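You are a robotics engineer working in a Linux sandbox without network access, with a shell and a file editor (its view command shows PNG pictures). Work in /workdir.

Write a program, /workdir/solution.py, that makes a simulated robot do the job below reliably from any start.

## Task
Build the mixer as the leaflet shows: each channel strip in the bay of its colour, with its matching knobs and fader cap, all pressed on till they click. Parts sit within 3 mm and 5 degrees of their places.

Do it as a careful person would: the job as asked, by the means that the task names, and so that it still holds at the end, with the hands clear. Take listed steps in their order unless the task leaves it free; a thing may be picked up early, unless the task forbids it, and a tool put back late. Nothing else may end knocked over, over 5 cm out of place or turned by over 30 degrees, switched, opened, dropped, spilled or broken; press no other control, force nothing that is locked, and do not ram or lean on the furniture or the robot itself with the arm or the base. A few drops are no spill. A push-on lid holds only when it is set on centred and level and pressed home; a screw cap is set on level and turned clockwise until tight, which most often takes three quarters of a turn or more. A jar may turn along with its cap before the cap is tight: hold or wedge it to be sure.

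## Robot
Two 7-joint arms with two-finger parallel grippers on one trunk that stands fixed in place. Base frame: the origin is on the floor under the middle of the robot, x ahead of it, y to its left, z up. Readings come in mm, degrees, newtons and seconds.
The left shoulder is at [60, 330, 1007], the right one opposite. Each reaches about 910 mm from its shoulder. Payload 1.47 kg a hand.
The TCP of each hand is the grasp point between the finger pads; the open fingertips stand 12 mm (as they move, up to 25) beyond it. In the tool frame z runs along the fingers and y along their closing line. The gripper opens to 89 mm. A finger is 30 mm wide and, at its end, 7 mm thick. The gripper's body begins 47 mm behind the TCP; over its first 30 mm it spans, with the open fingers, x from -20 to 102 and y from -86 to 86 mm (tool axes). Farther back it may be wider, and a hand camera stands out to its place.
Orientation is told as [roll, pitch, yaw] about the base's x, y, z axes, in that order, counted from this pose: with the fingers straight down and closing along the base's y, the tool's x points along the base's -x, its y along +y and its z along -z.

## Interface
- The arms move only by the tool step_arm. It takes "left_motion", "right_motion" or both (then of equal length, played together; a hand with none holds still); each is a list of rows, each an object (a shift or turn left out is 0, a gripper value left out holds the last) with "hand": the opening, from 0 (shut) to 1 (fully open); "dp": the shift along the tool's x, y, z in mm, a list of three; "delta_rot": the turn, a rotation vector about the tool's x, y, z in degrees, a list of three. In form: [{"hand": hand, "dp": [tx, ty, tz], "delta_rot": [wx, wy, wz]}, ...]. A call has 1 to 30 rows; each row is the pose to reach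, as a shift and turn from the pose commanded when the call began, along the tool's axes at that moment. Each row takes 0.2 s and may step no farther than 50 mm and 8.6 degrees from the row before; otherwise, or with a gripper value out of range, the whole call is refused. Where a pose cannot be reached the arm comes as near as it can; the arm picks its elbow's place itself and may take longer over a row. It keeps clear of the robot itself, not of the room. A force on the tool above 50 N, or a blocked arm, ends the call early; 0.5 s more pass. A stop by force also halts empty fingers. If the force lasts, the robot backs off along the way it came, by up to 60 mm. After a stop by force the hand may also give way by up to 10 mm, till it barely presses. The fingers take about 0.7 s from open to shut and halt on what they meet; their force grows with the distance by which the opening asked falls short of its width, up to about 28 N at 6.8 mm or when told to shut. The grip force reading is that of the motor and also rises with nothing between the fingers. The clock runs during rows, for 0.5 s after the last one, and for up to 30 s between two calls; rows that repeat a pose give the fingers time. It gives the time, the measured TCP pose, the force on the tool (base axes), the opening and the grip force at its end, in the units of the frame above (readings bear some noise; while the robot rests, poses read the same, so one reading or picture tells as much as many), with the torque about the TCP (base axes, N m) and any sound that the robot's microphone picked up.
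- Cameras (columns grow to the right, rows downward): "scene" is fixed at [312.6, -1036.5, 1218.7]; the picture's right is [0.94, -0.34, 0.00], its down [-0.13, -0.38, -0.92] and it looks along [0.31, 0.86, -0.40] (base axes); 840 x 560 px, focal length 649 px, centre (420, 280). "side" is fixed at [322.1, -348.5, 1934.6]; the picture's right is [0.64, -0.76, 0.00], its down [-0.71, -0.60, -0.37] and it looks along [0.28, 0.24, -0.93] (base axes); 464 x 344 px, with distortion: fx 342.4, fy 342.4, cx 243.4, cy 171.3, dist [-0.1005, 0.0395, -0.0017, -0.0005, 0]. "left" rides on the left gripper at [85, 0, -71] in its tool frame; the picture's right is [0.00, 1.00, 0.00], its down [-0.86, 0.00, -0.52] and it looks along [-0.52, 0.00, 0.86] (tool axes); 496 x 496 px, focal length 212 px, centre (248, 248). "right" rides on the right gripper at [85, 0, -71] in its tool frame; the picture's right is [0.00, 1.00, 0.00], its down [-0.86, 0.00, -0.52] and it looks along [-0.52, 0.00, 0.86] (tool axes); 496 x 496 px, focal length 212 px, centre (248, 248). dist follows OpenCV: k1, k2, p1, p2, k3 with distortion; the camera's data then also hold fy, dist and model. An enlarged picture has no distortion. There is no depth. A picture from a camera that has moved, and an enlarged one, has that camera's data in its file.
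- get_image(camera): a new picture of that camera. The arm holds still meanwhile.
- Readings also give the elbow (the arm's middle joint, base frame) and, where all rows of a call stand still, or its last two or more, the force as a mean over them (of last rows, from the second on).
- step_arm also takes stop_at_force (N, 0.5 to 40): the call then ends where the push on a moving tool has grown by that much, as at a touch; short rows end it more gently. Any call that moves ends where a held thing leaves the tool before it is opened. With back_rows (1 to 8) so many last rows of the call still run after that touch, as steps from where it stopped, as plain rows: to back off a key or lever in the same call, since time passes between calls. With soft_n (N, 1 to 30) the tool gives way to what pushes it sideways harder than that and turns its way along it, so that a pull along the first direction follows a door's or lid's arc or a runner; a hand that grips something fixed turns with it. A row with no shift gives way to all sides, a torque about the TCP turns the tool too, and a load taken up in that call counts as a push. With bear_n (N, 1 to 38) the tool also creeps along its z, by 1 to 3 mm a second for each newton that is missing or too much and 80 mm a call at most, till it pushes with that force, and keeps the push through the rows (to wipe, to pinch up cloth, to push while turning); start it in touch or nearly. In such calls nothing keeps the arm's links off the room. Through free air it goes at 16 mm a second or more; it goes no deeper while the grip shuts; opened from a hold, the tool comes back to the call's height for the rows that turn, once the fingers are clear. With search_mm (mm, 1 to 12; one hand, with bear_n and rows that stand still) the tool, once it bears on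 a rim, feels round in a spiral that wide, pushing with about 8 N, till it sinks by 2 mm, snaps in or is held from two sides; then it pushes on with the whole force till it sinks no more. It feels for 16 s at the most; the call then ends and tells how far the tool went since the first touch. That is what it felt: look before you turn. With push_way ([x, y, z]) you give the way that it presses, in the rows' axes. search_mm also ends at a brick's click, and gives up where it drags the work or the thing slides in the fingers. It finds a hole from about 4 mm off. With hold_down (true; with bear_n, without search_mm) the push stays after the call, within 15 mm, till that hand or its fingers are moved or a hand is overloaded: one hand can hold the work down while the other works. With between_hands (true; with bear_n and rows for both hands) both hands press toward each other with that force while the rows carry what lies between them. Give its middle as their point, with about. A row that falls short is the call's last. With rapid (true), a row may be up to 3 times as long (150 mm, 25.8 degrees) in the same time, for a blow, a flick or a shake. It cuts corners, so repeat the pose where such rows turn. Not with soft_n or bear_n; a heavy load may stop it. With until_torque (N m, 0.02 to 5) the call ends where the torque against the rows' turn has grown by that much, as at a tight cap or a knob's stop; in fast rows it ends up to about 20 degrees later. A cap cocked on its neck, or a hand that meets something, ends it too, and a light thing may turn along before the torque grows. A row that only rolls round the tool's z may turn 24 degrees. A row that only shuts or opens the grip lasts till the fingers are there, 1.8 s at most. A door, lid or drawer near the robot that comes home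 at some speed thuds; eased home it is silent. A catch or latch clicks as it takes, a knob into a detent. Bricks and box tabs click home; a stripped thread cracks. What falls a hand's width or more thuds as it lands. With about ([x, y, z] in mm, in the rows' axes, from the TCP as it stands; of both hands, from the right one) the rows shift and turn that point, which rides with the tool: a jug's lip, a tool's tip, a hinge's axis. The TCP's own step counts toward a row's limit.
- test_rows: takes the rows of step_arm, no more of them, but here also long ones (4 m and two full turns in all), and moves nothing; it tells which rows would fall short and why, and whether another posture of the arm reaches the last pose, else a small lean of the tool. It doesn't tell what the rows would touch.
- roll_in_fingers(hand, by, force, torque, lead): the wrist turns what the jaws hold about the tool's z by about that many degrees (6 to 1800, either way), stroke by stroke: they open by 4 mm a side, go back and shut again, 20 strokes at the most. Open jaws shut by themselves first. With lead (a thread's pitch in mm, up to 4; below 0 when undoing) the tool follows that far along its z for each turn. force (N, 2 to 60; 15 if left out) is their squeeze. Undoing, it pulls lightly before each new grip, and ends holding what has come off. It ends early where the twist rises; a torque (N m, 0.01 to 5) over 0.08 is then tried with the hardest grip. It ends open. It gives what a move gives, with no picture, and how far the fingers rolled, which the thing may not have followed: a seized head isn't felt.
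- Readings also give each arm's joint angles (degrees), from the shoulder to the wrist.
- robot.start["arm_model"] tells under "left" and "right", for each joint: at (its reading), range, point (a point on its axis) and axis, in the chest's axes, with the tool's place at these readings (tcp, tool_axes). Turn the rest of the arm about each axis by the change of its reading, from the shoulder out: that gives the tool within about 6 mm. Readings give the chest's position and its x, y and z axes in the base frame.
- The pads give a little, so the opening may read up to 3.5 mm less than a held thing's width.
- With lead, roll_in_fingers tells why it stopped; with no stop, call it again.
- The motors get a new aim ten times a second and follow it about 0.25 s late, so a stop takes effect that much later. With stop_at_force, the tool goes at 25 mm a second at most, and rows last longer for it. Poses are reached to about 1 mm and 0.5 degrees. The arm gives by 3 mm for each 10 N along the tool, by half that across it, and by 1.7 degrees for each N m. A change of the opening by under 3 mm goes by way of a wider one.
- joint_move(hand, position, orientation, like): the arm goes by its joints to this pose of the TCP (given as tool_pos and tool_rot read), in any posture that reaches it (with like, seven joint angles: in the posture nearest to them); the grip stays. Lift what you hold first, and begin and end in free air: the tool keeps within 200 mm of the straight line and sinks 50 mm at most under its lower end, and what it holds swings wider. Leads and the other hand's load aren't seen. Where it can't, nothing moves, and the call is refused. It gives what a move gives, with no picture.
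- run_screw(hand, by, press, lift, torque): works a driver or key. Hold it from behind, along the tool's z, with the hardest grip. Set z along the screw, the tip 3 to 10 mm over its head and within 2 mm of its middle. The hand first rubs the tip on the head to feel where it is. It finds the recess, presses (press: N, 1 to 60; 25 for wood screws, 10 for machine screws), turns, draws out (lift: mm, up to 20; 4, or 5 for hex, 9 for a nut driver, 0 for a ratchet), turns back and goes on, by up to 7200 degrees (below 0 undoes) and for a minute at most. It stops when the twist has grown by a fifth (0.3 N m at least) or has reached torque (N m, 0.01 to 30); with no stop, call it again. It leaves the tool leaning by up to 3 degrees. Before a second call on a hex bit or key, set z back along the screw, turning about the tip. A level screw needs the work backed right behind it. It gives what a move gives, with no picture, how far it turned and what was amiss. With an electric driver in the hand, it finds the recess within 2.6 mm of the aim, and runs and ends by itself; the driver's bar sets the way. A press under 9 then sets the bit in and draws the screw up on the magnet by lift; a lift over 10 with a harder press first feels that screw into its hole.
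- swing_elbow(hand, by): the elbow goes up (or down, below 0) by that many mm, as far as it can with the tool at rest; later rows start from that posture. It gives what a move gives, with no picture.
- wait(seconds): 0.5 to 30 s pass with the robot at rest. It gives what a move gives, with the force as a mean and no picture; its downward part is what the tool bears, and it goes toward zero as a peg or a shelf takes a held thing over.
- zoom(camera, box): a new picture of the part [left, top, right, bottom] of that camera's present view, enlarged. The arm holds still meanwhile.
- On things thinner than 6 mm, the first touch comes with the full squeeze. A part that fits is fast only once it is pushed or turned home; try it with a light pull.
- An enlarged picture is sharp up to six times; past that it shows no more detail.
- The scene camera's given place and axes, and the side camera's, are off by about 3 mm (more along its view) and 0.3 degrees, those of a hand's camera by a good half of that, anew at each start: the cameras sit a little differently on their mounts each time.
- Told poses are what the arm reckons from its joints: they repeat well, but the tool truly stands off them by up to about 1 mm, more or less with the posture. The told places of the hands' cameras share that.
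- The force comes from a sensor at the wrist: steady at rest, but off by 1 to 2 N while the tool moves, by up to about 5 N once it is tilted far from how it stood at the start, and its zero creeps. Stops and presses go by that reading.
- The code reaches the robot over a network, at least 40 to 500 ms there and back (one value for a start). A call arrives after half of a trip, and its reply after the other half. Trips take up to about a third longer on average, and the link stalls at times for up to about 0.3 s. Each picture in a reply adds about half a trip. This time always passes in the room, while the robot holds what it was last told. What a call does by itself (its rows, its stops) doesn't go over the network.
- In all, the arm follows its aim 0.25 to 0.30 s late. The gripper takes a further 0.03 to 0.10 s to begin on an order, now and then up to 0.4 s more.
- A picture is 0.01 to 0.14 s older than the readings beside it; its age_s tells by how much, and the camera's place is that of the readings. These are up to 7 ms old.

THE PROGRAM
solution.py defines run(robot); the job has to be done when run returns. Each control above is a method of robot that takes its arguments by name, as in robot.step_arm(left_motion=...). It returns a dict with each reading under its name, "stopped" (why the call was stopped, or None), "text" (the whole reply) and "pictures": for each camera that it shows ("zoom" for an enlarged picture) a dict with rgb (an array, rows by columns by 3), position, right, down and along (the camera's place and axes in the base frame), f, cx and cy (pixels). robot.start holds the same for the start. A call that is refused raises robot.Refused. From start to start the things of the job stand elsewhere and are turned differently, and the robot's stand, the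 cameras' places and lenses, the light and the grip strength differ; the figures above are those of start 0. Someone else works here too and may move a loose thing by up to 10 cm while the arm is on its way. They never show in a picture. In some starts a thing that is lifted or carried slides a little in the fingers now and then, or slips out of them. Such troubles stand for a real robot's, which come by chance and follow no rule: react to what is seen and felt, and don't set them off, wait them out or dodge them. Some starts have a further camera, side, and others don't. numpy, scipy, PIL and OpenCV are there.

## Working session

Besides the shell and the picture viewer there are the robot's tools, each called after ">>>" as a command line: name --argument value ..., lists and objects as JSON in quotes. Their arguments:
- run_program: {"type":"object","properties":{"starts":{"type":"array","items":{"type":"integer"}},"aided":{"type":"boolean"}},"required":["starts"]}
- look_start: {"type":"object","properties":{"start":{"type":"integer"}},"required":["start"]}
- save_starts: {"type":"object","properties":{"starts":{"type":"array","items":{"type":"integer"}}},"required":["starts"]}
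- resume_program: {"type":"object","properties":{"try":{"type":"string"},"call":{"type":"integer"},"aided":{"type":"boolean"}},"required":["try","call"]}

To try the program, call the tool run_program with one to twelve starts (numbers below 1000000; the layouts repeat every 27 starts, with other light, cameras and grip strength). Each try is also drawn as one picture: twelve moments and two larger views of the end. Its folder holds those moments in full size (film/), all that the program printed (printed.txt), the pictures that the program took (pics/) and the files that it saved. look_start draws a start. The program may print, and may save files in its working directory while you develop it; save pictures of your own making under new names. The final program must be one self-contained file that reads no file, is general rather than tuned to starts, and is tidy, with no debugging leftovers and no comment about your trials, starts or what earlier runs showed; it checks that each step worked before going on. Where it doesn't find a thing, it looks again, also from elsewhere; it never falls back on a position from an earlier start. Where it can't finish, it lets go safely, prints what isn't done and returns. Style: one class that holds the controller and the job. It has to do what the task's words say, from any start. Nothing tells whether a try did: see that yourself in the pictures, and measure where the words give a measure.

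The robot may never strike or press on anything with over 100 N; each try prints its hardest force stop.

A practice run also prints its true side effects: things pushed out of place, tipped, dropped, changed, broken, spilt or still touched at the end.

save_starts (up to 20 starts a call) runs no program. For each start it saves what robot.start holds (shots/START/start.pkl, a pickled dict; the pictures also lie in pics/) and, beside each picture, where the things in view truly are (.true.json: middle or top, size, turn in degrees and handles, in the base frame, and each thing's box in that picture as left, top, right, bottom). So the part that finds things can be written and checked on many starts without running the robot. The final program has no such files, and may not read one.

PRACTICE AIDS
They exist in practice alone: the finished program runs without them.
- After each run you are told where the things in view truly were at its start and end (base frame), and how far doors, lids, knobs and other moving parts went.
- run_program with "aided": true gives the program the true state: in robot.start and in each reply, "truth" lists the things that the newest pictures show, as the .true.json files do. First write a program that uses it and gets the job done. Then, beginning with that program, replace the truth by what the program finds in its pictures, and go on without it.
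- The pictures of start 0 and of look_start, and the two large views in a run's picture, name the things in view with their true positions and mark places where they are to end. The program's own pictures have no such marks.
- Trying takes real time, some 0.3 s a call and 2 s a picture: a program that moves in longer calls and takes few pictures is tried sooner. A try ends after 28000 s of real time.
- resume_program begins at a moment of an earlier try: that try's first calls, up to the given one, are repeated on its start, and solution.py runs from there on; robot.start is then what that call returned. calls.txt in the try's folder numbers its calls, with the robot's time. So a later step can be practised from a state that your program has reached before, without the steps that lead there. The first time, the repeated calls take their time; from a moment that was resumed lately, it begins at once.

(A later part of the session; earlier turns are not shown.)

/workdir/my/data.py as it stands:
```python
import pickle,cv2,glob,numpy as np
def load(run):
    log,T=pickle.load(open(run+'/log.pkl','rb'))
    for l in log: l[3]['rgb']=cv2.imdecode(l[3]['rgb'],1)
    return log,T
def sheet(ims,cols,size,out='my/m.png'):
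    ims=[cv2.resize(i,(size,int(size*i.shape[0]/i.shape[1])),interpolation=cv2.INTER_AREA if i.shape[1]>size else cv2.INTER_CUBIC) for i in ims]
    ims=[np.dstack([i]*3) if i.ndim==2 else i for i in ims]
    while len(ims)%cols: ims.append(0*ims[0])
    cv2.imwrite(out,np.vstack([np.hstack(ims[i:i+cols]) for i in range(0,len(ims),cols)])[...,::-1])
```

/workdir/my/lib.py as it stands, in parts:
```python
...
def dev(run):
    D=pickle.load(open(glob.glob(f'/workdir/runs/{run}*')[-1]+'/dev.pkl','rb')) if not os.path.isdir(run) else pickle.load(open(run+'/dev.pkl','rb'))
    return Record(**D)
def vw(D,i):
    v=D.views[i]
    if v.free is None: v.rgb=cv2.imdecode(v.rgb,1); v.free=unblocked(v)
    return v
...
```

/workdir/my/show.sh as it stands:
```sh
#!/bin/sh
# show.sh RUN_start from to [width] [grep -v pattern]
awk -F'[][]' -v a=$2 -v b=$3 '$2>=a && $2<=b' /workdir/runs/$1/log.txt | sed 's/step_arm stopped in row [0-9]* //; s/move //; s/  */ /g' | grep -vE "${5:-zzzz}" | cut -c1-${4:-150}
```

>>> run_program --starts '[432,433,436,438,441,443,445,447,449,450,454,456]' --aided true

```text
start 432: the program ran to its end; ended at 1983 s after 1036 calls; force stops 0; side effects: none; picture: runs/024_start432/film.png
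truly, at the start (base frame, mm): channel strip middle [629.0, 207.0, 793.0], turned -91.0 degrees; mixer knob middle [503.0, -516.0, 768.0], turned 104.0 degrees; mixer knob middle [606.0, -62.0, 768.0], turned -47.0 degrees; fader cap middle [662.0, -409.0, 774.0], turned 37.0 degrees; channel strip middle [652.0, 479.0, 789.0], turned 47.0 degrees; mixer knob middle [684.0, -323.0, 776.0], turned -26.0 degrees; mixer knob middle [759.0, -465.0, 768.0], turned 16.0 degrees; fader cap middle [665.0, -629.0, 766.0], turned -114.0 degrees; channel strip middle [628.0, 144.0, 793.0], turned -91.0 degrees; mixer knob middle [586.0, -449.0, 776.0], turned -137.0 degrees; mixer knob middle [529.0, -95.0, 768.0], turned -107.0 degrees; fader cap middle [611.0, -399.0, 774.0], turned 25.0 degrees; channel strip middle [632.0, 333.0, 793.0], turned -91.0 degrees; mixer knob middle [535.0, -445.0, 768.0], turned -86.0 degrees; mixer knob middle [580.0, -219.0, 768.0], turned 140.0 degrees; fader cap middle [658.0, -257.0, 774.0], turned -122.0 degrees
truly, at the end (base frame, mm): channel strip middle [740.0, 34.0, 793.0], turned -90.0 degrees; mixer knob middle [791.0, -30.0, 813.0], turned -95.0 degrees; mixer knob middle [798.0, 34.0, 815.0], turned -87.0 degrees; fader cap middle [700.0, 34.0, 815.0], turned 90.0 degrees; channel strip middle [740.0, -8.0, 793.0], turned -90.0 degrees; mixer knob middle [798.0, -8.0, 815.0], turned -91.0 degrees; mixer knob middle [761.0, -8.0, 815.0], turned -90.0 degrees; fader cap middle [700.0, -8.0, 816.0], turned -91.0 degrees; channel strip middle [740.0, -50.0, 793.0], turned -90.0 degrees; mixer knob middle [798.0, -50.0, 815.0], turned -90.0 degrees; mixer knob middle [761.0, -50.0, 815.0], turned -91.0 degrees; fader cap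 middle [700.0, -50.0, 815.0], turned 89.0 degrees; channel strip middle [740.0, -92.0, 793.0], turned -90.0 degrees; mixer knob middle [761.0, -92.0, 815.0], turned -89.0 degrees; mixer knob middle [798.0, -92.0, 815.0], turned -90.0 degrees; fader cap middle [700.0, -92.0, 815.0], turned -90.0 degrees
INCOMPLETE clicks 19-3

start 433: the program ran to its end; ended at 2444 s after 1576 calls; force stops 0; side effects: none; picture: runs/024_start433/film.png
truly, at the start (base frame, mm): channel strip middle [690.0, 147.0, 793.0], turned -92.0 degrees; mixer knob middle [758.0, -263.0, 768.0], turned -92.0 degrees; mixer knob middle [631.0, -159.0, 768.0], turned 111.0 degrees; fader cap middle [598.0, -430.0, 771.0], turned 80.0 degrees; channel strip middle [635.0, 367.0, 793.0], turned 77.0 degrees; mixer knob middle [799.0, -527.0, 768.0], turned -174.0 degrees; mixer knob middle [628.0, -486.0, 776.0], turned -147.0 degrees; fader cap middle [646.0, -640.0, 766.0], turned -121.0 degrees; channel strip middle [708.0, 70.0, 793.0], turned 97.0 degrees; mixer knob middle [702.0, -619.0, 768.0], turned -61.0 degrees; mixer knob middle [696.0, -520.0, 776.0], turned 119.0 degrees; fader cap middle [583.0, -590.0, 766.0], turned 147.0 degrees; channel strip middle [695.0, 273.0, 793.0], turned -92.0 degrees; mixer knob middle [572.0, -530.0, 768.0], turned 145.0 degrees; mixer knob middle [692.0, -344.0, 776.0], turned -57.0 degrees; fader cap middle [605.0, -19.0, 766.0], turned 130.0 degrees
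truly, at the end (base frame, mm): channel strip middle [790.0, -16.0, 793.0], turned -90.0 degrees; mixer knob middle [811.0, -16.0, 815.0], turned -89.0 degrees; mixer knob middle [848.0, -16.0, 815.0], turned -92.0 degrees; fader cap middle [750.0, -16.0, 815.0], turned 90.0 degrees; channel strip middle [790.0, -58.0, 793.0], turned -90.0 degrees; mixer knob middle [648.0, -110.0, 768.0], turned -68.0 degrees; mixer knob middle [848.0, -58.0, 815.0], turned -89.0 degrees; fader cap middle [646.0, -640.0, 766.0], turned -121.0 degrees; channel strip middle [790.0, -100.0, 793.0], turned -90.0 degrees; mixer knob middle [848.0, -100.0, 815.0], turned -90.0 degrees; mixer knob middle [664.0, -363.0, 776.0], turned 56.0 degrees; fader cap middle [583.0, -590.0, 766.0], turned 147.0 degrees; channel strip middle [790.0, -142.0, 793.0], turned -90.0 degrees; mixer knob middle [811.0, -142.0, 815.0], turned -88.0 degrees; mixer knob middle [848.0, -142.0, 815.0], turned -90.0 degrees; fader cap middle [605.0, -19.0, 766.0], turned 130.0 degrees
INCOMPLETE clicks 15-2

start 436: the program ran to its end; ended at 1580 s after 938 calls; force stops 0; side effects: none; picture: runs/024_start436/film.png
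truly, at the start (base frame, mm): channel strip middle [563.0, 55.0, 785.0], turned 40.0 degrees; mixer knob middle [703.0, -148.0, 768.0], turned -75.0 degrees; mixer knob middle [519.0, -251.0, 768.0], turned 156.0 degrees; fader cap middle [558.0, -419.0, 774.0], turned -162.0 degrees; channel strip middle [660.0, 564.0, 785.0], turned -90.0 degrees; mixer knob middle [734.0, -465.0, 768.0], turned -117.0 degrees; mixer knob middle [640.0, -493.0, 768.0], turned -53.0 degrees; fader cap middle [593.0, -72.0, 766.0], turned -26.0 degrees; channel strip middle [673.0, 215.0, 793.0], turned 101.0 degrees; mixer knob middle [642.0, -321.0, 776.0], turned -14.0 degrees; mixer knob middle [615.0, -265.0, 776.0], turned -80.0 degrees; fader cap middle [529.0, -199.0, 766.0], turned -50.0 degrees; channel strip middle [598.0, 438.0, 793.0], turned 77.0 degrees; mixer knob middle [578.0, -479.0, 768.0], turned -153.0 degrees; mixer knob middle [606.0, -124.0, 768.0], turned 124.0 degrees; fader cap middle [735.0, -378.0, 772.0], turned -59.0 degrees
truly, at the end (base frame, mm): channel strip middle [740.0, 84.0, 793.0], turned -90.0 degrees; mixer knob middle [761.0, 84.0, 815.0], turned -89.0 degrees; mixer knob middle [798.0, 84.0, 815.0], turned -89.0 degrees; fader cap middle [700.0, 84.0, 815.0], turned -90.0 degrees; channel strip middle [740.0, 42.0, 793.0], turned -90.0 degrees; mixer knob middle [761.0, 42.0, 815.0], turned -88.0 degrees; mixer knob middle [798.0, 42.0, 815.0], turned -90.0 degrees; fader cap middle [700.0, 42.0, 815.0], turned -90.0 degrees; channel strip middle [740.0, 0.0, 793.0], turned -90.0 degrees; mixer knob middle [761.0, 0.0, 815.0], turned -90.0 degrees; mixer knob middle [798.0, 0.0, 815.0], turned -91.0 degrees; fader cap middle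 [700.0, 0.0, 815.0], turned -90.0 degrees; channel strip middle [740.0, -42.0, 793.0], turned -90.0 degrees; mixer knob middle [798.0, -42.0, 815.0], turned -90.0 degrees; mixer knob middle [781.0, -70.0, 813.0], turned -61.0 degrees; fader cap middle [700.0, -42.0, 814.0], turned -89.0 degrees
INCOMPLETE clicks 24-5

start 438: the program ran to its end; ended at 1526 s after 886 calls; force stops 0; side effects: none; picture: runs/024_start438/film.png
truly, at the start (base frame, mm): channel strip middle [639.0, 239.0, 793.0], turned -83.0 degrees; mixer knob middle [572.0, -146.0, 768.0], turned 85.0 degrees; mixer knob middle [740.0, -262.0, 776.0], turned -71.0 degrees; fader cap middle [713.0, -212.0, 766.0], turned 89.0 degrees; channel strip middle [616.0, 427.0, 793.0], turned -83.0 degrees; mixer knob middle [585.0, 99.0, 768.0], turned 14.0 degrees; mixer knob middle [752.0, -444.0, 768.0], turned -77.0 degrees; fader cap middle [578.0, -267.0, 774.0], turned -175.0 degrees; channel strip middle [676.0, 175.0, 793.0], turned -72.0 degrees; mixer knob middle [534.0, -418.0, 768.0], turned 167.0 degrees; mixer knob middle [571.0, -79.0, 768.0], turned 163.0 degrees; fader cap middle [627.0, -243.0, 771.0], turned -6.0 degrees; channel strip middle [624.0, 365.0, 793.0], turned -83.0 degrees; mixer knob middle [722.0, -542.0, 768.0], turned 99.0 degrees; mixer knob middle [551.0, -215.0, 768.0], turned 86.0 degrees; fader cap middle [589.0, -579.0, 766.0], turned 44.0 degrees
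truly, at the end (base frame, mm): channel strip middle [740.0, 34.0, 793.0], turned -90.0 degrees; mixer knob middle [798.0, 34.0, 815.0], turned -90.0 degrees; mixer knob middle [761.0, 34.0, 815.0], turned -89.0 degrees; fader cap middle [700.0, 34.0, 815.0], turned 90.0 degrees; channel strip middle [740.0, -8.0, 793.0], turned -90.0 degrees; mixer knob middle [798.0, -8.0, 815.0], turned -90.0 degrees; mixer knob middle [761.0, -8.0, 815.0], turned -89.0 degrees; fader cap middle [700.0, -8.0, 815.0], turned 90.0 degrees; channel strip middle [740.0, -50.0, 793.0], turned -90.0 degrees; mixer knob middle [798.0, -50.0, 815.0], turned -90.0 degrees; mixer knob middle [761.0, -50.0, 815.0], turned -85.0 degrees; fader cap middle [700.0, -50.0, 815.0], turned -90.0 degrees; channel strip middle [740.0, -92.0, 793.0], turned -90.0 degrees; mixer knob middle [798.0, -92.0, 815.0], turned -90.0 degrees; mixer knob middle [761.0, -92.0, 815.0], turned -89.0 degrees; fader cap middle [700.0, -92.0, 814.0], turned 89.0 degrees
OK clicks 26-6

start 441: the program ran to its end; ended at 2241 s after 1261 calls; force stops 1, the hardest at 50 N; side effects: none; picture: runs/024_start441/film.png
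truly, at the start (base frame, mm): channel strip middle [647.0, 198.0, 793.0], turned -85.0 degrees; mixer knob middle [541.0, -136.0, 768.0], turned 50.0 degrees; mixer knob middle [621.0, -169.0, 768.0], turned 16.0 degrees; fader cap middle [515.0, -196.0, 766.0], turned -96.0 degrees; channel strip middle [632.0, 386.0, 793.0], turned -85.0 degrees; mixer knob middle [536.0, -354.0, 768.0], turned -80.0 degrees; mixer knob middle [592.0, -458.0, 776.0], turned 77.0 degrees; fader cap middle [755.0, -476.0, 766.0], turned -78.0 degrees; channel strip middle [707.0, 119.0, 793.0], turned 99.0 degrees; mixer knob middle [573.0, -376.0, 776.0], turned -29.0 degrees; mixer knob middle [675.0, -234.0, 768.0], turned 0.0 degrees; fader cap middle [655.0, -365.0, 774.0], turned -78.0 degrees; channel strip middle [690.0, 296.0, 793.0], turned -98.0 degrees; mixer knob middle [643.0, -267.0, 776.0], turned -111.0 degrees; mixer knob middle [595.0, -534.0, 768.0], turned 177.0 degrees; fader cap middle [582.0, -52.0, 766.0], turned -176.0 degrees
truly, at the end (base frame, mm): channel strip middle [740.0, 34.0, 793.0], turned -90.0 degrees; mixer knob middle [798.0, 34.0, 815.0], turned -89.0 degrees; mixer knob middle [761.0, 34.0, 815.0], turned -90.0 degrees; fader cap middle [700.0, 34.0, 815.0], turned -91.0 degrees; channel strip middle [740.0, -8.0, 793.0], turned -90.0 degrees; mixer knob middle [798.0, -8.0, 815.0], turned -91.0 degrees; mixer knob middle [761.0, -8.0, 815.0], turned -90.0 degrees; fader cap middle [700.0, -8.0, 815.0], turned -90.0 degrees; channel strip middle [740.0, -50.0, 793.0], turned -90.0 degrees; mixer knob middle [798.0, -50.0, 815.0], turned -90.0 degrees; mixer knob middle [761.0, -50.0, 815.0], turned -91.0 degrees; fader cap middle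 [700.0, -50.0, 815.0], turned -90.0 degrees; channel strip middle [740.0, -92.0, 793.0], turned -90.0 degrees; mixer knob middle [761.0, -92.0, 815.0], turned -89.0 degrees; mixer knob middle [798.0, -92.0, 815.0], turned -89.0 degrees; fader cap middle [700.0, -92.0, 816.0], turned 90.0 degrees
INCOMPLETE clicks 25-7

start 443: the program ran to its end; ended at 1736 s after 1010 calls; force stops 0; side effects: none; picture: runs/024_start443/film.png
truly, at the start (base frame, mm): channel strip middle [679.0, 173.0, 793.0], turned 82.0 degrees; mixer knob middle [818.0, -200.0, 768.0], turned 61.0 degrees; mixer knob middle [574.0, -238.0, 768.0], turned 129.0 degrees; fader cap middle [611.0, -548.0, 766.0], turned 64.0 degrees; channel strip middle [652.0, 488.0, 789.0], turned 11.0 degrees; mixer knob middle [710.0, -529.0, 768.0], turned 139.0 degrees; mixer knob middle [690.0, -610.0, 768.0], turned 96.0 degrees; fader cap middle [756.0, -396.0, 774.0], turned 148.0 degrees; channel strip middle [638.0, -10.0, 785.0], turned -10.0 degrees; mixer knob middle [673.0, -521.0, 768.0], turned -6.0 degrees; mixer knob middle [576.0, -153.0, 768.0], turned -31.0 degrees; fader cap middle [587.0, -402.0, 766.0], turned 84.0 degrees; channel strip middle [677.0, 340.0, 793.0], turned -90.0 degrees; mixer knob middle [581.0, -283.0, 768.0], turned 7.0 degrees; mixer knob middle [644.0, -204.0, 768.0], turned 65.0 degrees; fader cap middle [771.0, -522.0, 766.0], turned -145.0 degrees
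truly, at the end (base frame, mm): channel strip middle [790.0, 34.0, 793.0], turned -90.0 degrees; mixer knob middle [811.0, 34.0, 815.0], turned -90.0 degrees; mixer knob middle [848.0, 34.0, 815.0], turned -90.0 degrees; fader cap middle [750.0, 34.0, 815.0], turned 90.0 degrees; channel strip middle [790.0, -8.0, 793.0], turned -90.0 degrees; mixer knob middle [848.0, -8.0, 815.0], turned -88.0 degrees; mixer knob middle [811.0, -8.0, 815.0], turned -89.0 degrees; fader cap middle [750.0, -8.0, 815.0], turned 90.0 degrees; channel strip middle [790.0, -50.0, 793.0], turned -90.0 degrees; mixer knob middle [811.0, -50.0, 815.0], turned -89.0 degrees; mixer knob middle [848.0, -50.0, 815.0], turned -90.0 degrees; fader cap middle [750.0, -50.0, 815.0], turned 90.0 degrees; channel strip middle [790.0, -92.0, 793.0], turned -90.0 degrees; mixer knob middle [848.0, -92.0, 815.0], turned -90.0 degrees; mixer knob middle [805.0, -82.0, 813.0], turned -140.0 degrees; fader cap middle [750.0, -92.0, 815.0], turned 90.0 degrees
INCOMPLETE clicks 24-5

start 445: the program ran to its end; ended at 2389 s after 1407 calls; force stops 0; side effects: none; picture: runs/024_start445/film.png
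truly, at the start (base frame, mm): channel strip middle [633.0, 156.0, 793.0], turned -87.0 degrees; mixer knob middle [797.0, -541.0, 768.0], turned -1.0 degrees; mixer knob middle [529.0, -448.0, 768.0], turned -32.0 degrees; fader cap middle [573.0, -258.0, 766.0], turned 109.0 degrees; channel strip middle [635.0, 418.0, 790.0], turned -132.0 degrees; mixer knob middle [706.0, -384.0, 776.0], turned -11.0 degrees; mixer knob middle [542.0, -640.0, 768.0], turned -28.0 degrees; fader cap middle [609.0, -316.0, 774.0], turned 32.0 degrees; channel strip middle [594.0, -18.0, 785.0], turned -11.0 degrees; mixer knob middle [596.0, -513.0, 776.0], turned 33.0 degrees; mixer knob middle [557.0, -131.0, 768.0], turned 130.0 degrees; fader cap middle [536.0, -196.0, 766.0], turned -74.0 degrees; channel strip middle [627.0, 282.0, 793.0], turned -87.0 degrees; mixer knob middle [634.0, -263.0, 768.0], turned -164.0 degrees; mixer knob middle [650.0, -566.0, 768.0], turned 175.0 degrees; fader cap middle [525.0, -594.0, 766.0], turned 7.0 degrees
truly, at the end (base frame, mm): channel strip middle [740.0, -16.0, 793.0], turned -90.0 degrees; mixer knob middle [761.0, -16.0, 815.0], turned -92.0 degrees; mixer knob middle [798.0, -16.0, 815.0], turned -89.0 degrees; fader cap middle [700.0, -16.0, 815.0], turned 89.0 degrees; channel strip middle [740.0, -58.0, 793.0], turned -90.0 degrees; mixer knob middle [798.0, -58.0, 815.0], turned -90.0 degrees; mixer knob middle [761.0, -58.0, 815.0], turned -88.0 degrees; fader cap middle [700.0, -58.0, 815.0], turned 89.0 degrees; channel strip middle [740.0, -100.0, 793.0], turned -90.0 degrees; mixer knob middle [798.0, -100.0, 815.0], turned -91.0 degrees; mixer knob middle [761.0, -100.0, 815.0], turned -90.0 degrees; fader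 cap middle [700.0, -100.0, 815.0], turned -91.0 degrees; channel strip middle [740.0, -142.0, 793.0], turned -90.0 degrees; mixer knob middle [798.0, -142.0, 815.0], turned -90.0 degrees; mixer knob middle [761.0, -142.0, 815.0], turned -87.0 degrees; fader cap middle [700.0, -142.0, 815.0], turned 89.0 degrees
OK clicks 23-3

start 447: the program ran to its end; ended at 2435 s after 1401 calls; force stops 0; side effects: none; picture: runs/024_start447/film.png
truly, at the start (base frame, mm): channel strip middle [632.0, 235.0, 793.0], turned -94.0 degrees; mixer knob middle [728.0, -202.0, 768.0], turned 65.0 degrees; mixer knob middle [534.0, -73.0, 768.0], turned -161.0 degrees; fader cap middle [832.0, -458.0, 766.0], turned 75.0 degrees; channel strip middle [585.0, 477.0, 791.0], turned -116.0 degrees; mixer knob middle [746.0, -256.0, 768.0], turned -74.0 degrees; mixer knob middle [601.0, -500.0, 776.0], turned -49.0 degrees; fader cap middle [569.0, -579.0, 766.0], turned 8.0 degrees; channel strip middle [628.0, 172.0, 793.0], turned -94.0 degrees; mixer knob middle [666.0, -481.0, 776.0], turned -146.0 degrees; mixer knob middle [669.0, -578.0, 768.0], turned -28.0 degrees; fader cap middle [746.0, -464.0, 766.0], turned 152.0 degrees; channel strip middle [640.0, 361.0, 793.0], turned -94.0 degrees; mixer knob middle [555.0, -237.0, 768.0], turned -51.0 degrees; mixer knob middle [762.0, -322.0, 768.0], turned -91.0 degrees; fader cap middle [703.0, -383.0, 774.0], turned 36.0 degrees
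truly, at the end (base frame, mm): channel strip middle [739.0, 34.0, 793.0], turned -90.0 degrees; mixer knob middle [760.0, 34.0, 815.0], turned -91.0 degrees; fader cap middle [585.0, -162.0, 766.0], turned -147.0 degrees; channel strip middle [739.0, -8.0, 793.0], turned -90.0 degrees; mixer knob middle [760.0, -8.0, 815.0], turned -89.0 degrees; mixer knob middle [797.0, -8.0, 815.0], turned -89.0 degrees; fader cap middle [699.0, -7.0, 815.0], turned -91.0 degrees; channel strip middle [738.0, -50.0, 793.0], turned -91.0 degrees; mixer knob middle [796.0, -50.0, 815.0], turned -91.0 degrees; mixer knob middle [759.0, -50.0, 815.0], turned -90.0 degrees; fader cap middle [698.0, -49.0, 814.0], turned 89.0 degrees; channel strip middle [738.0, -91.0, 794.0], turned -91.0 degrees; mixer knob middle [796.0, -92.0, 816.0], turned -91.0 degrees; mixer knob middle [777.0, -219.0, 768.0], turned 119.0 degrees; fader cap middle [598.0, -55.0, 772.0], turned 16.0 degrees; channel strip middle [738.0, -134.0, 793.0], turned -90.0 degrees
INCOMPLETE clicks 17-2

start 449: the program ran to its end; ended at 2292 s after 1432 calls; force stops 0; side effects: none; picture: runs/024_start449/film.png
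truly, at the start (base frame, mm): channel strip middle [693.0, 112.0, 793.0], turned 96.0 degrees; mixer knob middle [597.0, -235.0, 768.0], turned -48.0 degrees; mixer knob middle [608.0, -130.0, 768.0], turned 138.0 degrees; fader cap middle [742.0, -405.0, 766.0], turned 171.0 degrees; channel strip middle [580.0, 390.0, 793.0], turned -74.0 degrees; mixer knob middle [527.0, -318.0, 768.0], turned 151.0 degrees; mixer knob middle [551.0, -593.0, 768.0], turned 120.0 degrees; fader cap middle [599.0, -590.0, 766.0], turned -144.0 degrees; channel strip middle [565.0, -21.0, 785.0], turned -6.0 degrees; mixer knob middle [670.0, -566.0, 768.0], turned 176.0 degrees; mixer knob middle [916.0, -496.0, 768.0], turned 79.0 degrees; fader cap middle [681.0, -472.0, 774.0], turned 8.0 degrees; channel strip middle [618.0, 317.0, 793.0], turned -89.0 degrees; mixer knob middle [692.0, -247.0, 768.0], turned 109.0 degrees; mixer knob middle [696.0, -324.0, 776.0], turned -160.0 degrees; fader cap middle [693.0, -594.0, 766.0], turned 7.0 degrees
truly, at the end (base frame, mm): channel strip middle [740.0, -16.0, 793.0], turned -90.0 degrees; mixer knob middle [798.0, -16.0, 815.0], turned -89.0 degrees; mixer knob middle [761.0, -16.0, 815.0], turned -89.0 degrees; fader cap middle [700.0, -16.0, 815.0], turned 90.0 degrees; channel strip middle [740.0, -58.0, 793.0], turned -90.0 degrees; mixer knob middle [798.0, -58.0, 815.0], turned -88.0 degrees; mixer knob middle [812.0, -21.0, 813.0], turned -22.0 degrees; fader cap middle [700.0, -58.0, 815.0], turned -90.0 degrees; channel strip middle [740.0, -100.0, 793.0], turned -90.0 degrees; mixer knob middle [798.0, -100.0, 815.0], turned -90.0 degrees; mixer knob middle [916.0, -496.0, 768.0], turned 79.0 degrees; fader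 cap middle [700.0, -100.0, 815.0], turned 90.0 degrees; channel strip middle [740.0, -142.0, 793.0], turned -90.0 degrees; mixer knob middle [761.0, -142.0, 815.0], turned -89.0 degrees; mixer knob middle [798.0, -142.0, 815.0], turned -90.0 degrees; fader cap middle [700.0, -142.0, 815.0], turned 90.0 degrees
INCOMPLETE clicks 19-2

start 450: the program ran to its end; ended at 2433 s after 1591 calls; force stops 0; side effects: none; picture: runs/024_start450/film.png
truly, at the start (base frame, mm): channel strip middle [730.0, 224.0, 793.0], turned -77.0 degrees; mixer knob middle [621.0, -212.0, 768.0], turned 70.0 degrees; mixer knob middle [585.0, -540.0, 768.0], turned 148.0 degrees; fader cap middle [576.0, -484.0, 766.0], turned 36.0 degrees; channel strip middle [716.0, 516.0, 785.0], turned -133.0 degrees; mixer knob middle [753.0, -266.0, 776.0], turned 103.0 degrees; mixer knob middle [804.0, -325.0, 768.0], turned 24.0 degrees; fader cap middle [754.0, -607.0, 766.0], turned 3.0 degrees; channel strip middle [638.0, 9.0, 785.0], turned -176.0 degrees; mixer knob middle [582.0, -30.0, 768.0], turned -92.0 degrees; mixer knob middle [642.0, -384.0, 776.0], turned 8.0 degrees; fader cap middle [725.0, -216.0, 766.0], turned 86.0 degrees; channel strip middle [665.0, 365.0, 793.0], turned -89.0 degrees; mixer knob middle [668.0, -168.0, 768.0], turned -25.0 degrees; mixer knob middle [676.0, -531.0, 768.0], turned 179.0 degrees; fader cap middle [618.0, -314.0, 774.0], turned 19.0 degrees
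truly, at the end (base frame, mm): channel strip middle [660.0, 5.0, 802.0], turned -67.0 degrees; mixer knob middle [621.0, -212.0, 768.0], turned 70.0 degrees; mixer knob middle [585.0, -540.0, 768.0], turned 148.0 degrees; fader cap middle [576.0, -484.0, 766.0], turned 36.0 degrees; channel strip middle [664.0, 90.0, 779.0], turned -61.0 degrees; mixer knob middle [753.0, -266.0, 776.0], turned 103.0 degrees; mixer knob middle [804.0, -325.0, 768.0], turned 24.0 degrees; fader cap middle [754.0, -607.0, 766.0], turned 3.0 degrees; channel strip middle [678.0, -34.0, 802.0], turned -67.0 degrees; mixer knob middle [579.0, -28.0, 769.0], turned -94.0 degrees; mixer knob middle [588.0, -374.0, 768.0], turned -100.0 degrees; fader cap middle [725.0, -216.0, 766.0], turned 86.0 degrees; channel strip middle [691.0, -334.0, 793.0], turned -142.0 degrees; mixer knob middle [651.0, -175.0, 768.0], turned -23.0 degrees; mixer knob middle [676.0, -531.0, 768.0], turned 179.0 degrees; fader cap middle [618.0, -314.0, 774.0], turned 19.0 degrees
INCOMPLETE clicks 2-1

start 454: the program ran to its end; ended at 2079 s after 1288 calls; force stops 0; side effects: none; picture: runs/024_start454/film.png
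truly, at the start (base frame, mm): channel strip middle [612.0, 203.0, 793.0], turned -89.0 degrees; mixer knob middle [543.0, -211.0, 768.0], turned -20.0 degrees; mixer knob middle [637.0, -335.0, 776.0], turned -79.0 degrees; fader cap middle [601.0, -244.0, 772.0], turned -29.0 degrees; channel strip middle [638.0, 461.0, 790.0], turned -48.0 degrees; mixer knob middle [713.0, -399.0, 776.0], turned 154.0 degrees; mixer knob middle [678.0, -499.0, 776.0], turned 140.0 degrees; fader cap middle [508.0, -359.0, 766.0], turned 110.0 degrees; channel strip middle [525.0, 43.0, 789.0], turned -177.0 degrees; mixer knob middle [603.0, -37.0, 768.0], turned 169.0 degrees; mixer knob middle [614.0, -100.0, 768.0], turned 23.0 degrees; fader cap middle [648.0, -575.0, 766.0], turned -56.0 degrees; channel strip middle [610.0, 329.0, 793.0], turned -89.0 degrees; mixer knob middle [603.0, -150.0, 768.0], turned 105.0 degrees; mixer knob middle [530.0, -415.0, 768.0], turned -51.0 degrees; fader cap middle [592.0, 19.0, 766.0], turned -82.0 degrees
truly, at the end (base frame, mm): channel strip middle [740.0, 40.0, 815.0], turned -90.0 degrees; mixer knob middle [543.0, -211.0, 768.0], turned -20.0 degrees; mixer knob middle [637.0, -335.0, 776.0], turned -79.0 degrees; fader cap middle [602.0, -243.0, 772.0], turned -29.0 degrees; channel strip middle [740.0, -8.0, 793.0], turned -90.0 degrees; mixer knob middle [761.0, -8.0, 815.0], turned -92.0 degrees; mixer knob middle [798.0, -8.0, 815.0], turned -89.0 degrees; fader cap middle [700.0, -8.0, 816.0], turned 90.0 degrees; channel strip middle [740.0, -50.0, 793.0], turned -90.0 degrees; mixer knob middle [777.0, -18.0, 813.0], turned 36.0 degrees; mixer knob middle [798.0, -50.0, 815.0], turned -91.0 degrees; fader cap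 middle [700.0, -50.0, 815.0], turned -91.0 degrees; channel strip middle [740.0, -92.0, 793.0], turned -90.0 degrees; mixer knob middle [761.0, -92.0, 815.0], turned -89.0 degrees; mixer knob middle [798.0, -92.0, 815.0], turned -89.0 degrees; fader cap middle [700.0, -92.0, 815.0], turned -90.0 degrees
INCOMPLETE clicks 17-4

start 456: the program ran to its end; ended at 2416 s after 1379 calls; force stops 0; side effects: none; picture: runs/024_start456/film.png
truly, at the start (base frame, mm): channel strip middle [650.0, 213.0, 793.0], turned -91.0 degrees; mixer knob middle [655.0, -307.0, 776.0], turned -145.0 degrees; mixer knob middle [531.0, -319.0, 768.0], turned 78.0 degrees; fader cap middle [530.0, -540.0, 766.0], turned 128.0 degrees; channel strip middle [597.0, 425.0, 793.0], turned -113.0 degrees; mixer knob middle [575.0, -176.0, 768.0], turned 166.0 degrees; mixer knob middle [538.0, -364.0, 768.0], turned -94.0 degrees; fader cap middle [547.0, -54.0, 766.0], turned 119.0 degrees; channel strip middle [595.0, 125.0, 793.0], turned 90.0 degrees; mixer knob middle [587.0, -216.0, 768.0], turned -174.0 degrees; mixer knob middle [596.0, -42.0, 768.0], turned 4.0 degrees; fader cap middle [674.0, -223.0, 766.0], turned -178.0 degrees; channel strip middle [652.0, 339.0, 793.0], turned -91.0 degrees; mixer knob middle [522.0, -252.0, 768.0], turned -134.0 degrees; mixer knob middle [680.0, -464.0, 776.0], turned -83.0 degrees; fader cap middle [601.0, -133.0, 766.0], turned -79.0 degrees
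truly, at the end (base frame, mm): channel strip middle [740.0, 34.0, 793.0], turned -90.0 degrees; mixer knob middle [781.0, 43.0, 813.0], turned -158.0 degrees; mixer knob middle [798.0, 34.0, 815.0], turned -88.0 degrees; fader cap middle [700.0, 34.0, 815.0], turned 89.0 degrees; channel strip middle [740.0, -8.0, 793.0], turned -90.0 degrees; mixer knob middle [798.0, -8.0, 815.0], turned -91.0 degrees; mixer knob middle [761.0, -8.0, 815.0], turned -91.0 degrees; fader cap middle [700.0, -8.0, 815.0], turned 90.0 degrees; channel strip middle [740.0, -50.0, 793.0], turned -90.0 degrees; mixer knob middle [798.0, -50.0, 815.0], turned -91.0 degrees; mixer knob middle [764.0, -37.0, 814.0], turned -141.0 degrees; fader cap middle [700.0, -50.0, 815.0], turned 90.0 degrees; channel strip middle [740.0, -92.0, 793.0], turned -90.0 degrees; mixer knob middle [810.0, -180.0, 768.0], turned 177.0 degrees; mixer knob middle [798.0, -92.0, 815.0], turned -90.0 degrees; fader cap middle [700.0, -92.0, 815.0], turned -90.0 degrees
INCOMPLETE clicks 21-6
```

```bash
cd /workdir; for r in 432 436 438 443 456; do echo "== $r"; grep -E '!!|Error|PLAN .* None' runs/024_start$r/log.txt | grep -v 'not in the fingers as' | sed 's/  */ /g; s/STRESS //; s/\[ *[0-9. -]*\] in frame//' | cut -c1-120 | head -24; done
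```

```text
== 432
[312] !! turn yellow rear knob -17
[413] !! drop over white knob  [ 65. -126.6 46.3]
[478] !! drop over red knob  [17.1 54.2 45.8]
[510] !! red front knob: the fingers met something
[526] !! red front knob: the fingers met something
[541] !! red front knob: the fingers met something
[558] !! red front knob: the fingers met something
[574] !! red front knob: the fingers met something
[591] !! red front knob: the fingers met something
[607] !! red front knob: the fingers met something
[733] !! white front knob: the fingers met something
[741] PLAN white front knob t 1428.9 None
[750] !! red front knob: the fingers met something
[765] !! red front knob: the fingers met something
[772] PLAN red front knob t 1488.9 None
[772] PLAN white front knob t 1488.9 None
[878] !! drop over white cap  [ -46.3 -115.9 45.4]
[991] PLAN white fader cap t 1908.8 None
[1031] PLAN white fader cap t 1974.8 None
[1035] !! Not done: red front knob, white front knob, white fader cap.
== 436
[279] !! drop over white strip  [ 6.9 -81. 41.6]
[380] !! drop over red knob  [60.1 61.5 46.1]
[473] !! drop over blue knob  [106.8 -1.9 46.1]
[628] !! drop over blue knob  [ 25.2 -90.6 46.1]
[642] !! blue front knob: the fingers met something
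[658] !! blue front knob: the fingers met something
[673] !! blue front knob: the fingers met something
[689] !! blue front knob: the fingers met something
[704] !! blue front knob: the fingers met something
[719] !! blue front knob: the fingers met something
[734] !! blue front knob: the fingers met something
[778] !! blue front knob: the part is no longer where it was
[793] !! blue front knob: the fingers met something
[800] PLAN blue front knob t 1333.0 None
[938] !! Not done: blue front knob.
== 438
[294] !! drop over red knob  [61. 55.2 45.7]
[591] !! turn yellow front knob -10
[630] !! turn green front knob 14
[823] !! drop over white cap  [ -39.6 -132.2 45.9]
[885] !! The mixer is built.
== 443
[313] !! drop over blue strip  [ 19.9 -28.5 41.8]
[592] !! drop over blue knob  [ 40.6 -43.8 45.8]
[680] PLAN blue front knob t 1170.5 None
[688] !! turn white front knob 10
[787] PLAN blue front knob t 1339.0 None
[885] !! drop over blue cap  [ -26.9 -118.2 45.8]
[961] !! white fader cap: the part is no longer where it was
[1010] !! Not done: blue front knob.
== 456
[319] !! drop over red knob  [52. 49.1 46.2]
[445] !! drop over green knob  [50.8 -2.9 46.2]
[541] !! drop over blue knob  [ 62.3 -101.5 46.3]
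[599] !! drop over white knob  [ 54.4 -125. 46.2]
[649] !! red front knob: the fingers met something
[662] !! red front knob: the fingers met something
[675] !! red front knob: the fingers met something
[688] !! red front knob: the fingers met something
[701] !! red front knob: the fingers met something
[717] !! red front knob: the fingers met something
[732] !! red front knob: the fingers met something
[745] !! red front knob: the fingers met something
[899] PLAN green front knob t 1558.0 None
[899] PLAN blue front knob t 1558.0 None
[899] PLAN white front knob t 1558.0 None
[905] !! red front knob: the fingers met something
[920] !! red front knob: the fingers met something
[933] !! red front knob: the fingers met something
[946] !! red front knob: the fingers met something
[959] !! red front knob: the fingers met something
[972] !! red front knob: the fingers met something
[985] !! red front knob: the fingers met something
[998] !! red front knob: the fingers met something
[1107] PLAN green front knob t 1918.0 None
```

```bash
cd /workdir; for r in 433 441 445 447 449 450 454; do echo "== $r"; grep -E '!!|Error|PLAN .* None' runs/024_start$r/log.txt | grep -v 'not in the fingers as' | sed 's/  */ /g; s/STRESS //; s/\[ *[0-9. -]*\] in frame//; s/ !!//' | cut -c1-110 | awk '{k=$0; sub(/^\[[0-9]+\]/,"",k); sub(/ t [0-9.]+/,"",k); if(k==p){n++} else {if(n) print "    (+" n ")"; n=0; print}; p=k} END{if(n) print "    (+" n ")"}' | head -22; done
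```

```text
== 433
[279] drop over red strip  [-4.7 48. 42.6]
[463] blue strip: the part has shifted too far in the fingers
[523] drop over red knob  [ 87. 118.3 45.1]
[602] turn yellow rear knob 9
[765] drop over yellow knob  [25.1 41. 45.8]
[796] While looking for a yellow part: the place is out of the left arm's reach
[996] drop over green knob  [ 27.8 -42.9 45.7]
[1576] Not done: yellow front knob, green front knob, yellow fader cap, green fader cap, blue fader cap, white
== 441
[400] drop over blue knob  [ 73.8 -96.7 46. ]
[469] drop over white knob  [ 99.9 -118.8 45.9]
[661] blue front knob: the fingers met something
    (+5)
[802] white front knob: the fingers met something
    (+7)
[924] drop over blue knob  [ 22.2 -89.7 45.6]
[983] white front knob: the fingers met something
    (+1)
[1010] white front knob: the right arm did not get there
[1024] white front knob: the fingers met something
    (+4)
[1261] Not done: white front knob.
== 445
[227] drop over red strip  [-4.1 44.6 41.9]
[466] drop over blue knob  [ 76.5 -93.7 46. ]
[582] drop over red knob  [29.1 47.9 46.4]
[658] drop over green knob  [22.1 47. 46. ]
[926] green front knob: something is in the way
[927] While getting the right hand clear: the right arm did not get there
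    (+1)
[930] While getting the right hand clear: something is in the way
[933] While getting the right hand clear: the right arm did not get there
[949] turn green front knob 22
[1015] drop over yellow cap  [-25.1 -6.8 45.7]
[1407] The mixer is built.
== 447
[309] yellow rear knob: the part is no longer where it was
[371] turn green rear knob 19
[429] drop over white knob  [ 60.1 -114.6 46.2]
[536] drop over yellow knob  [ 47.4 -60.5 45.9]
[581] yellow front knob: something is in the way
[583] While getting the right hand clear: the right arm did not get there
    (+2)
[659] drop over blue knob  [ 18. -104.8 45.7]
[682] PLAN blue front knob t 1160.6 None
[682] PLAN white front knob t 1160.6 None
[682] PLAN blue front knob t 1160.6 None
[682] PLAN white front knob t 1160.6 None
[695] drop over red cap  [-23.3 38.4 45.7]
[863] drop over yellow cap  [-31.9 4.3 45.8]
[958] drop over blue cap  [-32.2 -44. 45.8]
[1401] Not done: blue front knob, white front knob, red fader cap, blue fader cap.
== 449
[495] drop over yellow knob  [72.8 43.1 45.9]
[697] drop over white knob  [ 85.7 -93.7 46.8]
[825] yellow front knob: the part is no longer where it was
[841] yellow front knob: the fingers met something
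    (+6)
[1039] PLAN green front knob t 1654.8 None
[1092] PLAN white front knob t 1737.0 None
[1101] yellow front knob: the fingers met something
    (+2)
[1140] PLAN yellow front knob t 1822.1 None
[1228] PLAN green front knob t 1944.1 None
[1228] PLAN white front knob t 1944.1 None
[1243] drop over red cap  [-49.3 8.3 45.9]
[1431] Not done: yellow front knob, green front knob, white front knob.
== 450
[183] drop over green strip  [-13.9 44.9 41.7]
[466] yellow strip: the left arm did not get there
[467] While getting the left hand clear: the left arm did not get there
[525] yellow strip: the fingers met something
    (+5)
[662] red strip: the part does not click home
[718] green strip: the fingers met something
    (+6)
[860] yellow strip: the fingers met something
    (+7)
[1031] blue strip: the part has shifted too far in the fingers
[1083] blue strip: the part does not go into its seat
[1122] drop over blue strip  [ 8.1 -54.7 42.2]
[1169] blue strip: the part does not go into its seat
[1177] While getting the right hand clear: something is in the way
    (+1)
[1181] While getting the right hand clear: the right arm did not get there
    (+1)
[1290] blue strip: the part does not go into its seat
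    (+5)
[1590] Not done: green strip, yellow strip, blue strip, red rear knob, yellow rear knob, green rear knob, blue
== 454
[229] drop over red strip  [ 4.7 62. 42. ]
[260] red strip: the fingers met something
    (+11)
[455] PLAN red strip t 709.3 None
[554] drop over green knob  [ 52.8 -39.5 45.9]
[697] green front knob: the fingers met something
    (+9)
[881] PLAN green front knob t 1412.0 None
[967] drop over white cap  [ -36.4 -122.5 46.2]
[1288] Not done: red strip, red rear knob, red front knob, green front knob, red fader cap, white fader cap.
```

```bash
cd /workdir; for a in "432 495 560" "436 630 690" "456 640 690" "441 650 690" "449 826 875" "454 688 725"; do set -- $a; echo "== $1"; sh my/show.sh 024_start$1 $2 $3 140 'TOUCH|!!|fit pick' | head -9; done
```

```text
== 432
[501] inspect red [791.7 -31.8 54.5] q 0.81 knob [790.5 -30.7 52.6] [-90. -67.9 85.3]
[501] PLAN red front knob t 963.8 left [790.5 -30.7 52.6] h-5 t55 open 28 sw 70 -> [578.7 66.1 0. ] cost 22.4
[510] lower err [-1.1 -1.7 11.5] F [-1.5, -0.2, -0.8]
[517] inspect red [791. -31.1 52.4] q 0.88 knob [790.6 -30.9 52.8] [-88.2 -66.5 83.5]
[517] PLAN red front knob t 995.2 right [790.6 -30.9 52.8] h-5 t54 open 28 sw 70 -> [551.3 54.8 0. ] cost 22.5
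[526] lower err [ 0.1 -0.2 14.8] F [-0.4, 0.6, 2.0]
[534] inspect red [791.1 -30.9 52.6] q 0.87 knob [790.5 -30.6 52.8] [-89.6 -68. 84.6]
[534] PLAN red front knob t 1030.8 right [790.5 -30.6 52.8] h-5 t55 open 28 sw 70 -> [570.4 6.6 0. ] cost 26.4
[541] lower err [ 0.3 0.1 14.7] F [0.1, 0.6, 2.0]
== 436
[636] inspect blue [760. -89.7 53. ] q 0.78 knob [775.7 -72.7 53. ] [ 89.2 37.2 115.5]
[636] PLAN blue front knob t 1052.9 right [775.7 -72.7 53. ] h26 t39 open 28 sw 0 -> [602.2 53.4 0. ] cost 30.0
[642] lower err [0.2 0. 7.5] F [-1.5, 0.4, 1.1]
[649] inspect blue [775.8 -72.9 52.8] q 0.82 knob [775.9 -72.7 52.5] [ 77.2 86. 102.8]
[649] PLAN blue front knob t 1071.6 left [775.9 -72.7 52.5] h-64 t38 open 29 sw 0 -> [585.2 35.5 0. ] cost 31.5
[658] lower err [-0.7 0.3 10. ] F [-0.5, 1.8, 1.4]
[665] inspect blue [774.3 -75.2 52.4] q 0.68 knob [774.1 -75.9 53.2] [-124.3 -84.7 -30.1]
[665] PLAN blue front knob t 1100.3 right [774.1 -75.9 53.2] h26 t57 open 28 sw 0 -> [582.4 118. 0. ] cost 33.1
[673] lower err [0.1 0. 8.4] F [-1.3, -0.8, 0.8]
== 456
[640] press push_home white strip err [0.1 0.3 7.5] F [-0.9, 0.5, 0.4]
[641] PLAN red front knob t 1126.1 left [780.8 42.5 52.9] h22 t45 open 29 sw 0 -> [706.9 190. 8. ] cost 31.2
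[649] lower err [-0.6 -1.1 8. ] F [-2.6, 0.4, 1.1]
[656] inspect red [779.7 43.6 53.1] q 0.75 knob [780.4 44. 53.3] [ 89.6 -84.7 21.4]
[656] PLAN red front knob t 1150.9 left [780.4 44. 53.3] h-69 t45 open 28 sw 0 -> [586.7 53.2 0. ] cost 31.0
[662] lower err [-0.2 0.4 8.2] F [-0.2, 1.1, 0.6]
[669] inspect red [780.6 43.9 53.3] q 0.75 knob [780.3 43.9 53.1] [ 89.9 -25.6 21.1]
[669] PLAN red front knob t 1173.8 left [780.3 43.9 53.1] h21 t38 open 29 sw 0 -> [713. 165.3 8. ] cost 34.6
[675] lower err [ 0.3 -0.4 8.6] F [-2.1, 0.6, 2.3]
== 441
[650] press put_on err [-0.5 -0. 5.5] F [-1.2, -1.0, -0.7]
[653] fit straighten q0.87 s30 d [ 0.3 -0.1 0.6] [0.1 0.1 0. ] at [762.3 -48.6 55.6]
[653] pointer straighten -0.5 yaw -0.5
[653] PLAN blue front knob t 1147.0 right [ 800.1 -118.7 52.9] h66 t61 open 28 sw 0 -> [565.4 29.3 0. ] cost 24.4
[661] lower err [ 0.2 -0.5 10.7] F [-0.6, -0.9, 0.1]
[668] inspect blue [ 801.7 -115. 52.9] q 0.68 knob [ 801.5 -114.9 52.6] [-89.9 48.3 -22.4]
[668] PLAN blue front knob t 1171.2 left [ 801.5 -114.9 52.6] h-22 t45 open 29 sw 0 -> [598.3 1.1 0. ] cost 33.6
[677] lower err [ 0.1 -0.6 11.1] F [-0.5, 0.1, 0.9]
[684] inspect blue [ 801.4 -115.4 52.6] q 0.77 knob [ 801.4 -114.9 52.2] [-89.9 -23.6 -22.2]
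== 449
[832] inspect yellow [811.6 -20.6 55. ] q 0.81 knob [812.2 -19. 52.6] [ 88.8 -67. -21. ]
[832] PLAN yellow front knob t 1341.2 left [812.2 -19. 52.6] h-22 t45 open 29 sw 0 -> [658.5 128.1 8. ] cost 30.8
[841] lower err [-0.2 -0. 10.2] F [-0.6, 0.5, 0.6]
[848] inspect yellow [813.2 -20.5 52.7] q 0.73 knob [813.2 -20.6 53.2] [ 88.4 -67.6 -20. ]
[848] PLAN yellow front knob t 1367.0 right [813.2 -20.6 53.2] h68 t54 open 28 sw 70 -> [606. -77.8 0. ] cost 29.6
[856] lower err [-0.2 0.4 13.8] F [-0.2, -0.4, 1.1]
[863] inspect yellow [812.3 -18.5 53. ] q 0.82 knob [812.1 -18.9 52.7] [ 88.9 -66.7 -21.2]
[863] PLAN yellow front knob t 1392.8 right [812.1 -18.9 52.7] h-22 t45 open 29 sw 0 -> [590.2 -71.2 0. ] cost 32.0
[869] lower err [-0.1 -0. 9.6] F [-0.5, -0.9, 0.9]
== 454
[688] press put_on err [0.2 0.1 6.3] F [0.1, 0.8, 1.3]
[691] fit straighten q0.83 s27 d [-0.3 0.2 -1.1] [-0.1 0. 0.1] at [761.7 -8.9 53.7]
[691] pointer straighten -2.5 yaw -2.3
[691] PLAN green front knob t 1109.2 left [773.4 -15.7 53. ] h-55 t55 open 28 sw 70 -> [565.3 75.1 0. ] cost 20.8
[697] lower err [ 0.5 0.2 14.6] F [-0.4, 0.6, 1.2]
[704] inspect green [777.6 -18.9 53. ] q 0.72 knob [778.6 -18.3 51.8] [ 92.7 69.4 -141.8]
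[704] PLAN green front knob t 1128.1 left [778.6 -18.3 51.8] h-54 t56 open 28 sw 70 -> [628.3 151.8 8. ] cost 26.8
[710] lower err [-0.1 -0. 16.1] F [-0.2, 0.7, 1.2]
[717] inspect green [778.8 -19.2 51.7] q 0.76 knob [778.5 -18.4 52. ] [ 92.1 69.9 -142.3]
```

```bash
cd /workdir/my; cat > t33.py <<'E'
from lib import *
ims=[]
for run,n in [(432,510),(436,642),(456,649),(441,661),(441,802),(449,841),(454,697),(443,680)]:
    D=dev('024_start%d'%run)
    F=[f for f in D.fits if f[1]=='pick_up' and f[0]<=n][-1]
    V=[v for v in D.views if v.n<=n][-2:]
    col=[]
    for v in V:
        v=vw(D,v.id); im=cv2.resize((255*(v.rgb/255.)**.65).astype(np.uint8),(160*2,160*2),interpolation=cv2.INTER_AREA); cv2.putText(im,f'{run} {v.n}',(3,14),0,.5,(255,255,0)); col.append(im)
    ims.append(cv2.resize(np.hstack(col),None,fx=.65,fy=.65,interpolation=cv2.INTER_AREA))
ims.append(ims[0]*0)
cv2.imwrite('o.png',np.vstack([np.hstack(ims[k:k+3]) for k in (0,3,6)])[...,::-1])
E
python t33.py
```

```text
(no output)
```

View /workdir/my/o.png

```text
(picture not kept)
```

```bash
cd /workdir; ls my/src_02*; diff -rq src my/src_024; for a in "443 592 690" "433 765 830" "447 659 700"; do set -- $a; echo "== $1"; sh my/show.sh 024_start$1 $2 $3 130 'TOUCH|fit pick|lift err' | head -16; done
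```

```text
my/src_021:
00_head.py
10_geometry.py
20_views.py
30_fit.py
40_find.py
50_plan.py
80_builder.py

my/src_023:
00_head.py
10_geometry.py
20_views.py
30_fit.py
40_find.py
50_plan.py
80_builder.py

my/src_024:
00_head.py
10_geometry.py
20_views.py
30_fit.py
40_find.py
50_plan.py
80_builder.py
== 443
[592] !! STRESS drop over blue knob [822. -93.6 86.6] in frame [ 40.6 -43.8 45.8]
[592] !! blue front knob: the part is not in the fingers as it should be
[600] inspect blue [822. -93.9 53. ] q 0.40 None
[621] inspect blue [772.6 -78.4 51.8] q 0.53 None
[648] inspect blue [ 941.5 -580.9 14. ] q 0.44 None
[654] inspect blue [930.2 -37.1 14. ] q 0.46 None
[680] inspect blue [ 855.1 -188.2 14. ] q 0.32 None
[680] PLAN blue front knob t 1170.5 None
[680] PLAN white front knob t 1170.5 right [ 658.3 -148.6 8.4] h6 t30 open 28 sw 0 -> SEAT h0 t30 cost 0.9
[688] !! STRESS turn white front knob 10
== 433
[765] !! STRESS drop over yellow knob [808.9 -59.8 86.8] in frame [25.1 41. 45.8]
[765] !! yellow front knob: the part is not in the fingers as it should be
[773] inspect yellow [809. -59.8 53. ] q 0.34 None
[790] inspect yellow [922.7 432.8 14. ] q 0.36 None
[796] inspect yellow [905.6 -66.5 14. ] q 0.00 None
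[796] !! While looking for a yellow part: the place is out of the left arm's reach
[802] inspect yellow [907.6 -91.8 14. ] q 0.00 None
[808] inspect yellow [907.2 7.8 14. ] q 0.22 None
[820] inspect yellow [831. -80.7 53.3] q 0.77 knob [831.5 -82.1 53.7] [180. -0.1 -2.9]
[820] PLAN yellow front knob t 1246.8 right [831.5 -82.1 53.7] h-3 t45 open 22 sw 0 -> [655.5 -93.3 0. ] cost 24.4
== 447
[659] !! STRESS drop over blue knob [ 746.2 -155.1 85.9] in frame [ 18. -104.8 45.7]
[659] !! blue front knob: the part is not in the fingers as it should be
[667] inspect blue [ 746.3 -155. 53. ] q 0.33 None
[682] inspect blue [ 773.7 -218.4 14. ] q 0.70 knob [ 775.4 -219.8 7. ] [-87.2 75.7 -58. ]
[682] PLAN blue front knob t 1160.6 None
[682] PLAN white front knob t 1160.6 None
[682] PLAN blue front knob t 1160.6 None
[682] PLAN white front knob t 1160.6 None
[682] PLAN red fader cap t 1160.6 right [ 830.9 -458.7 6.2] h-14 t30 open 26 sw 0 -> SEAT h-0 t30 cost 18.1
[695] !! STRESS drop over red cap [706. -11.6 85.8] in frame [-23.3 38.4 45.7]
[695] !! red fader cap: the part is not in the fingers as it should be
```

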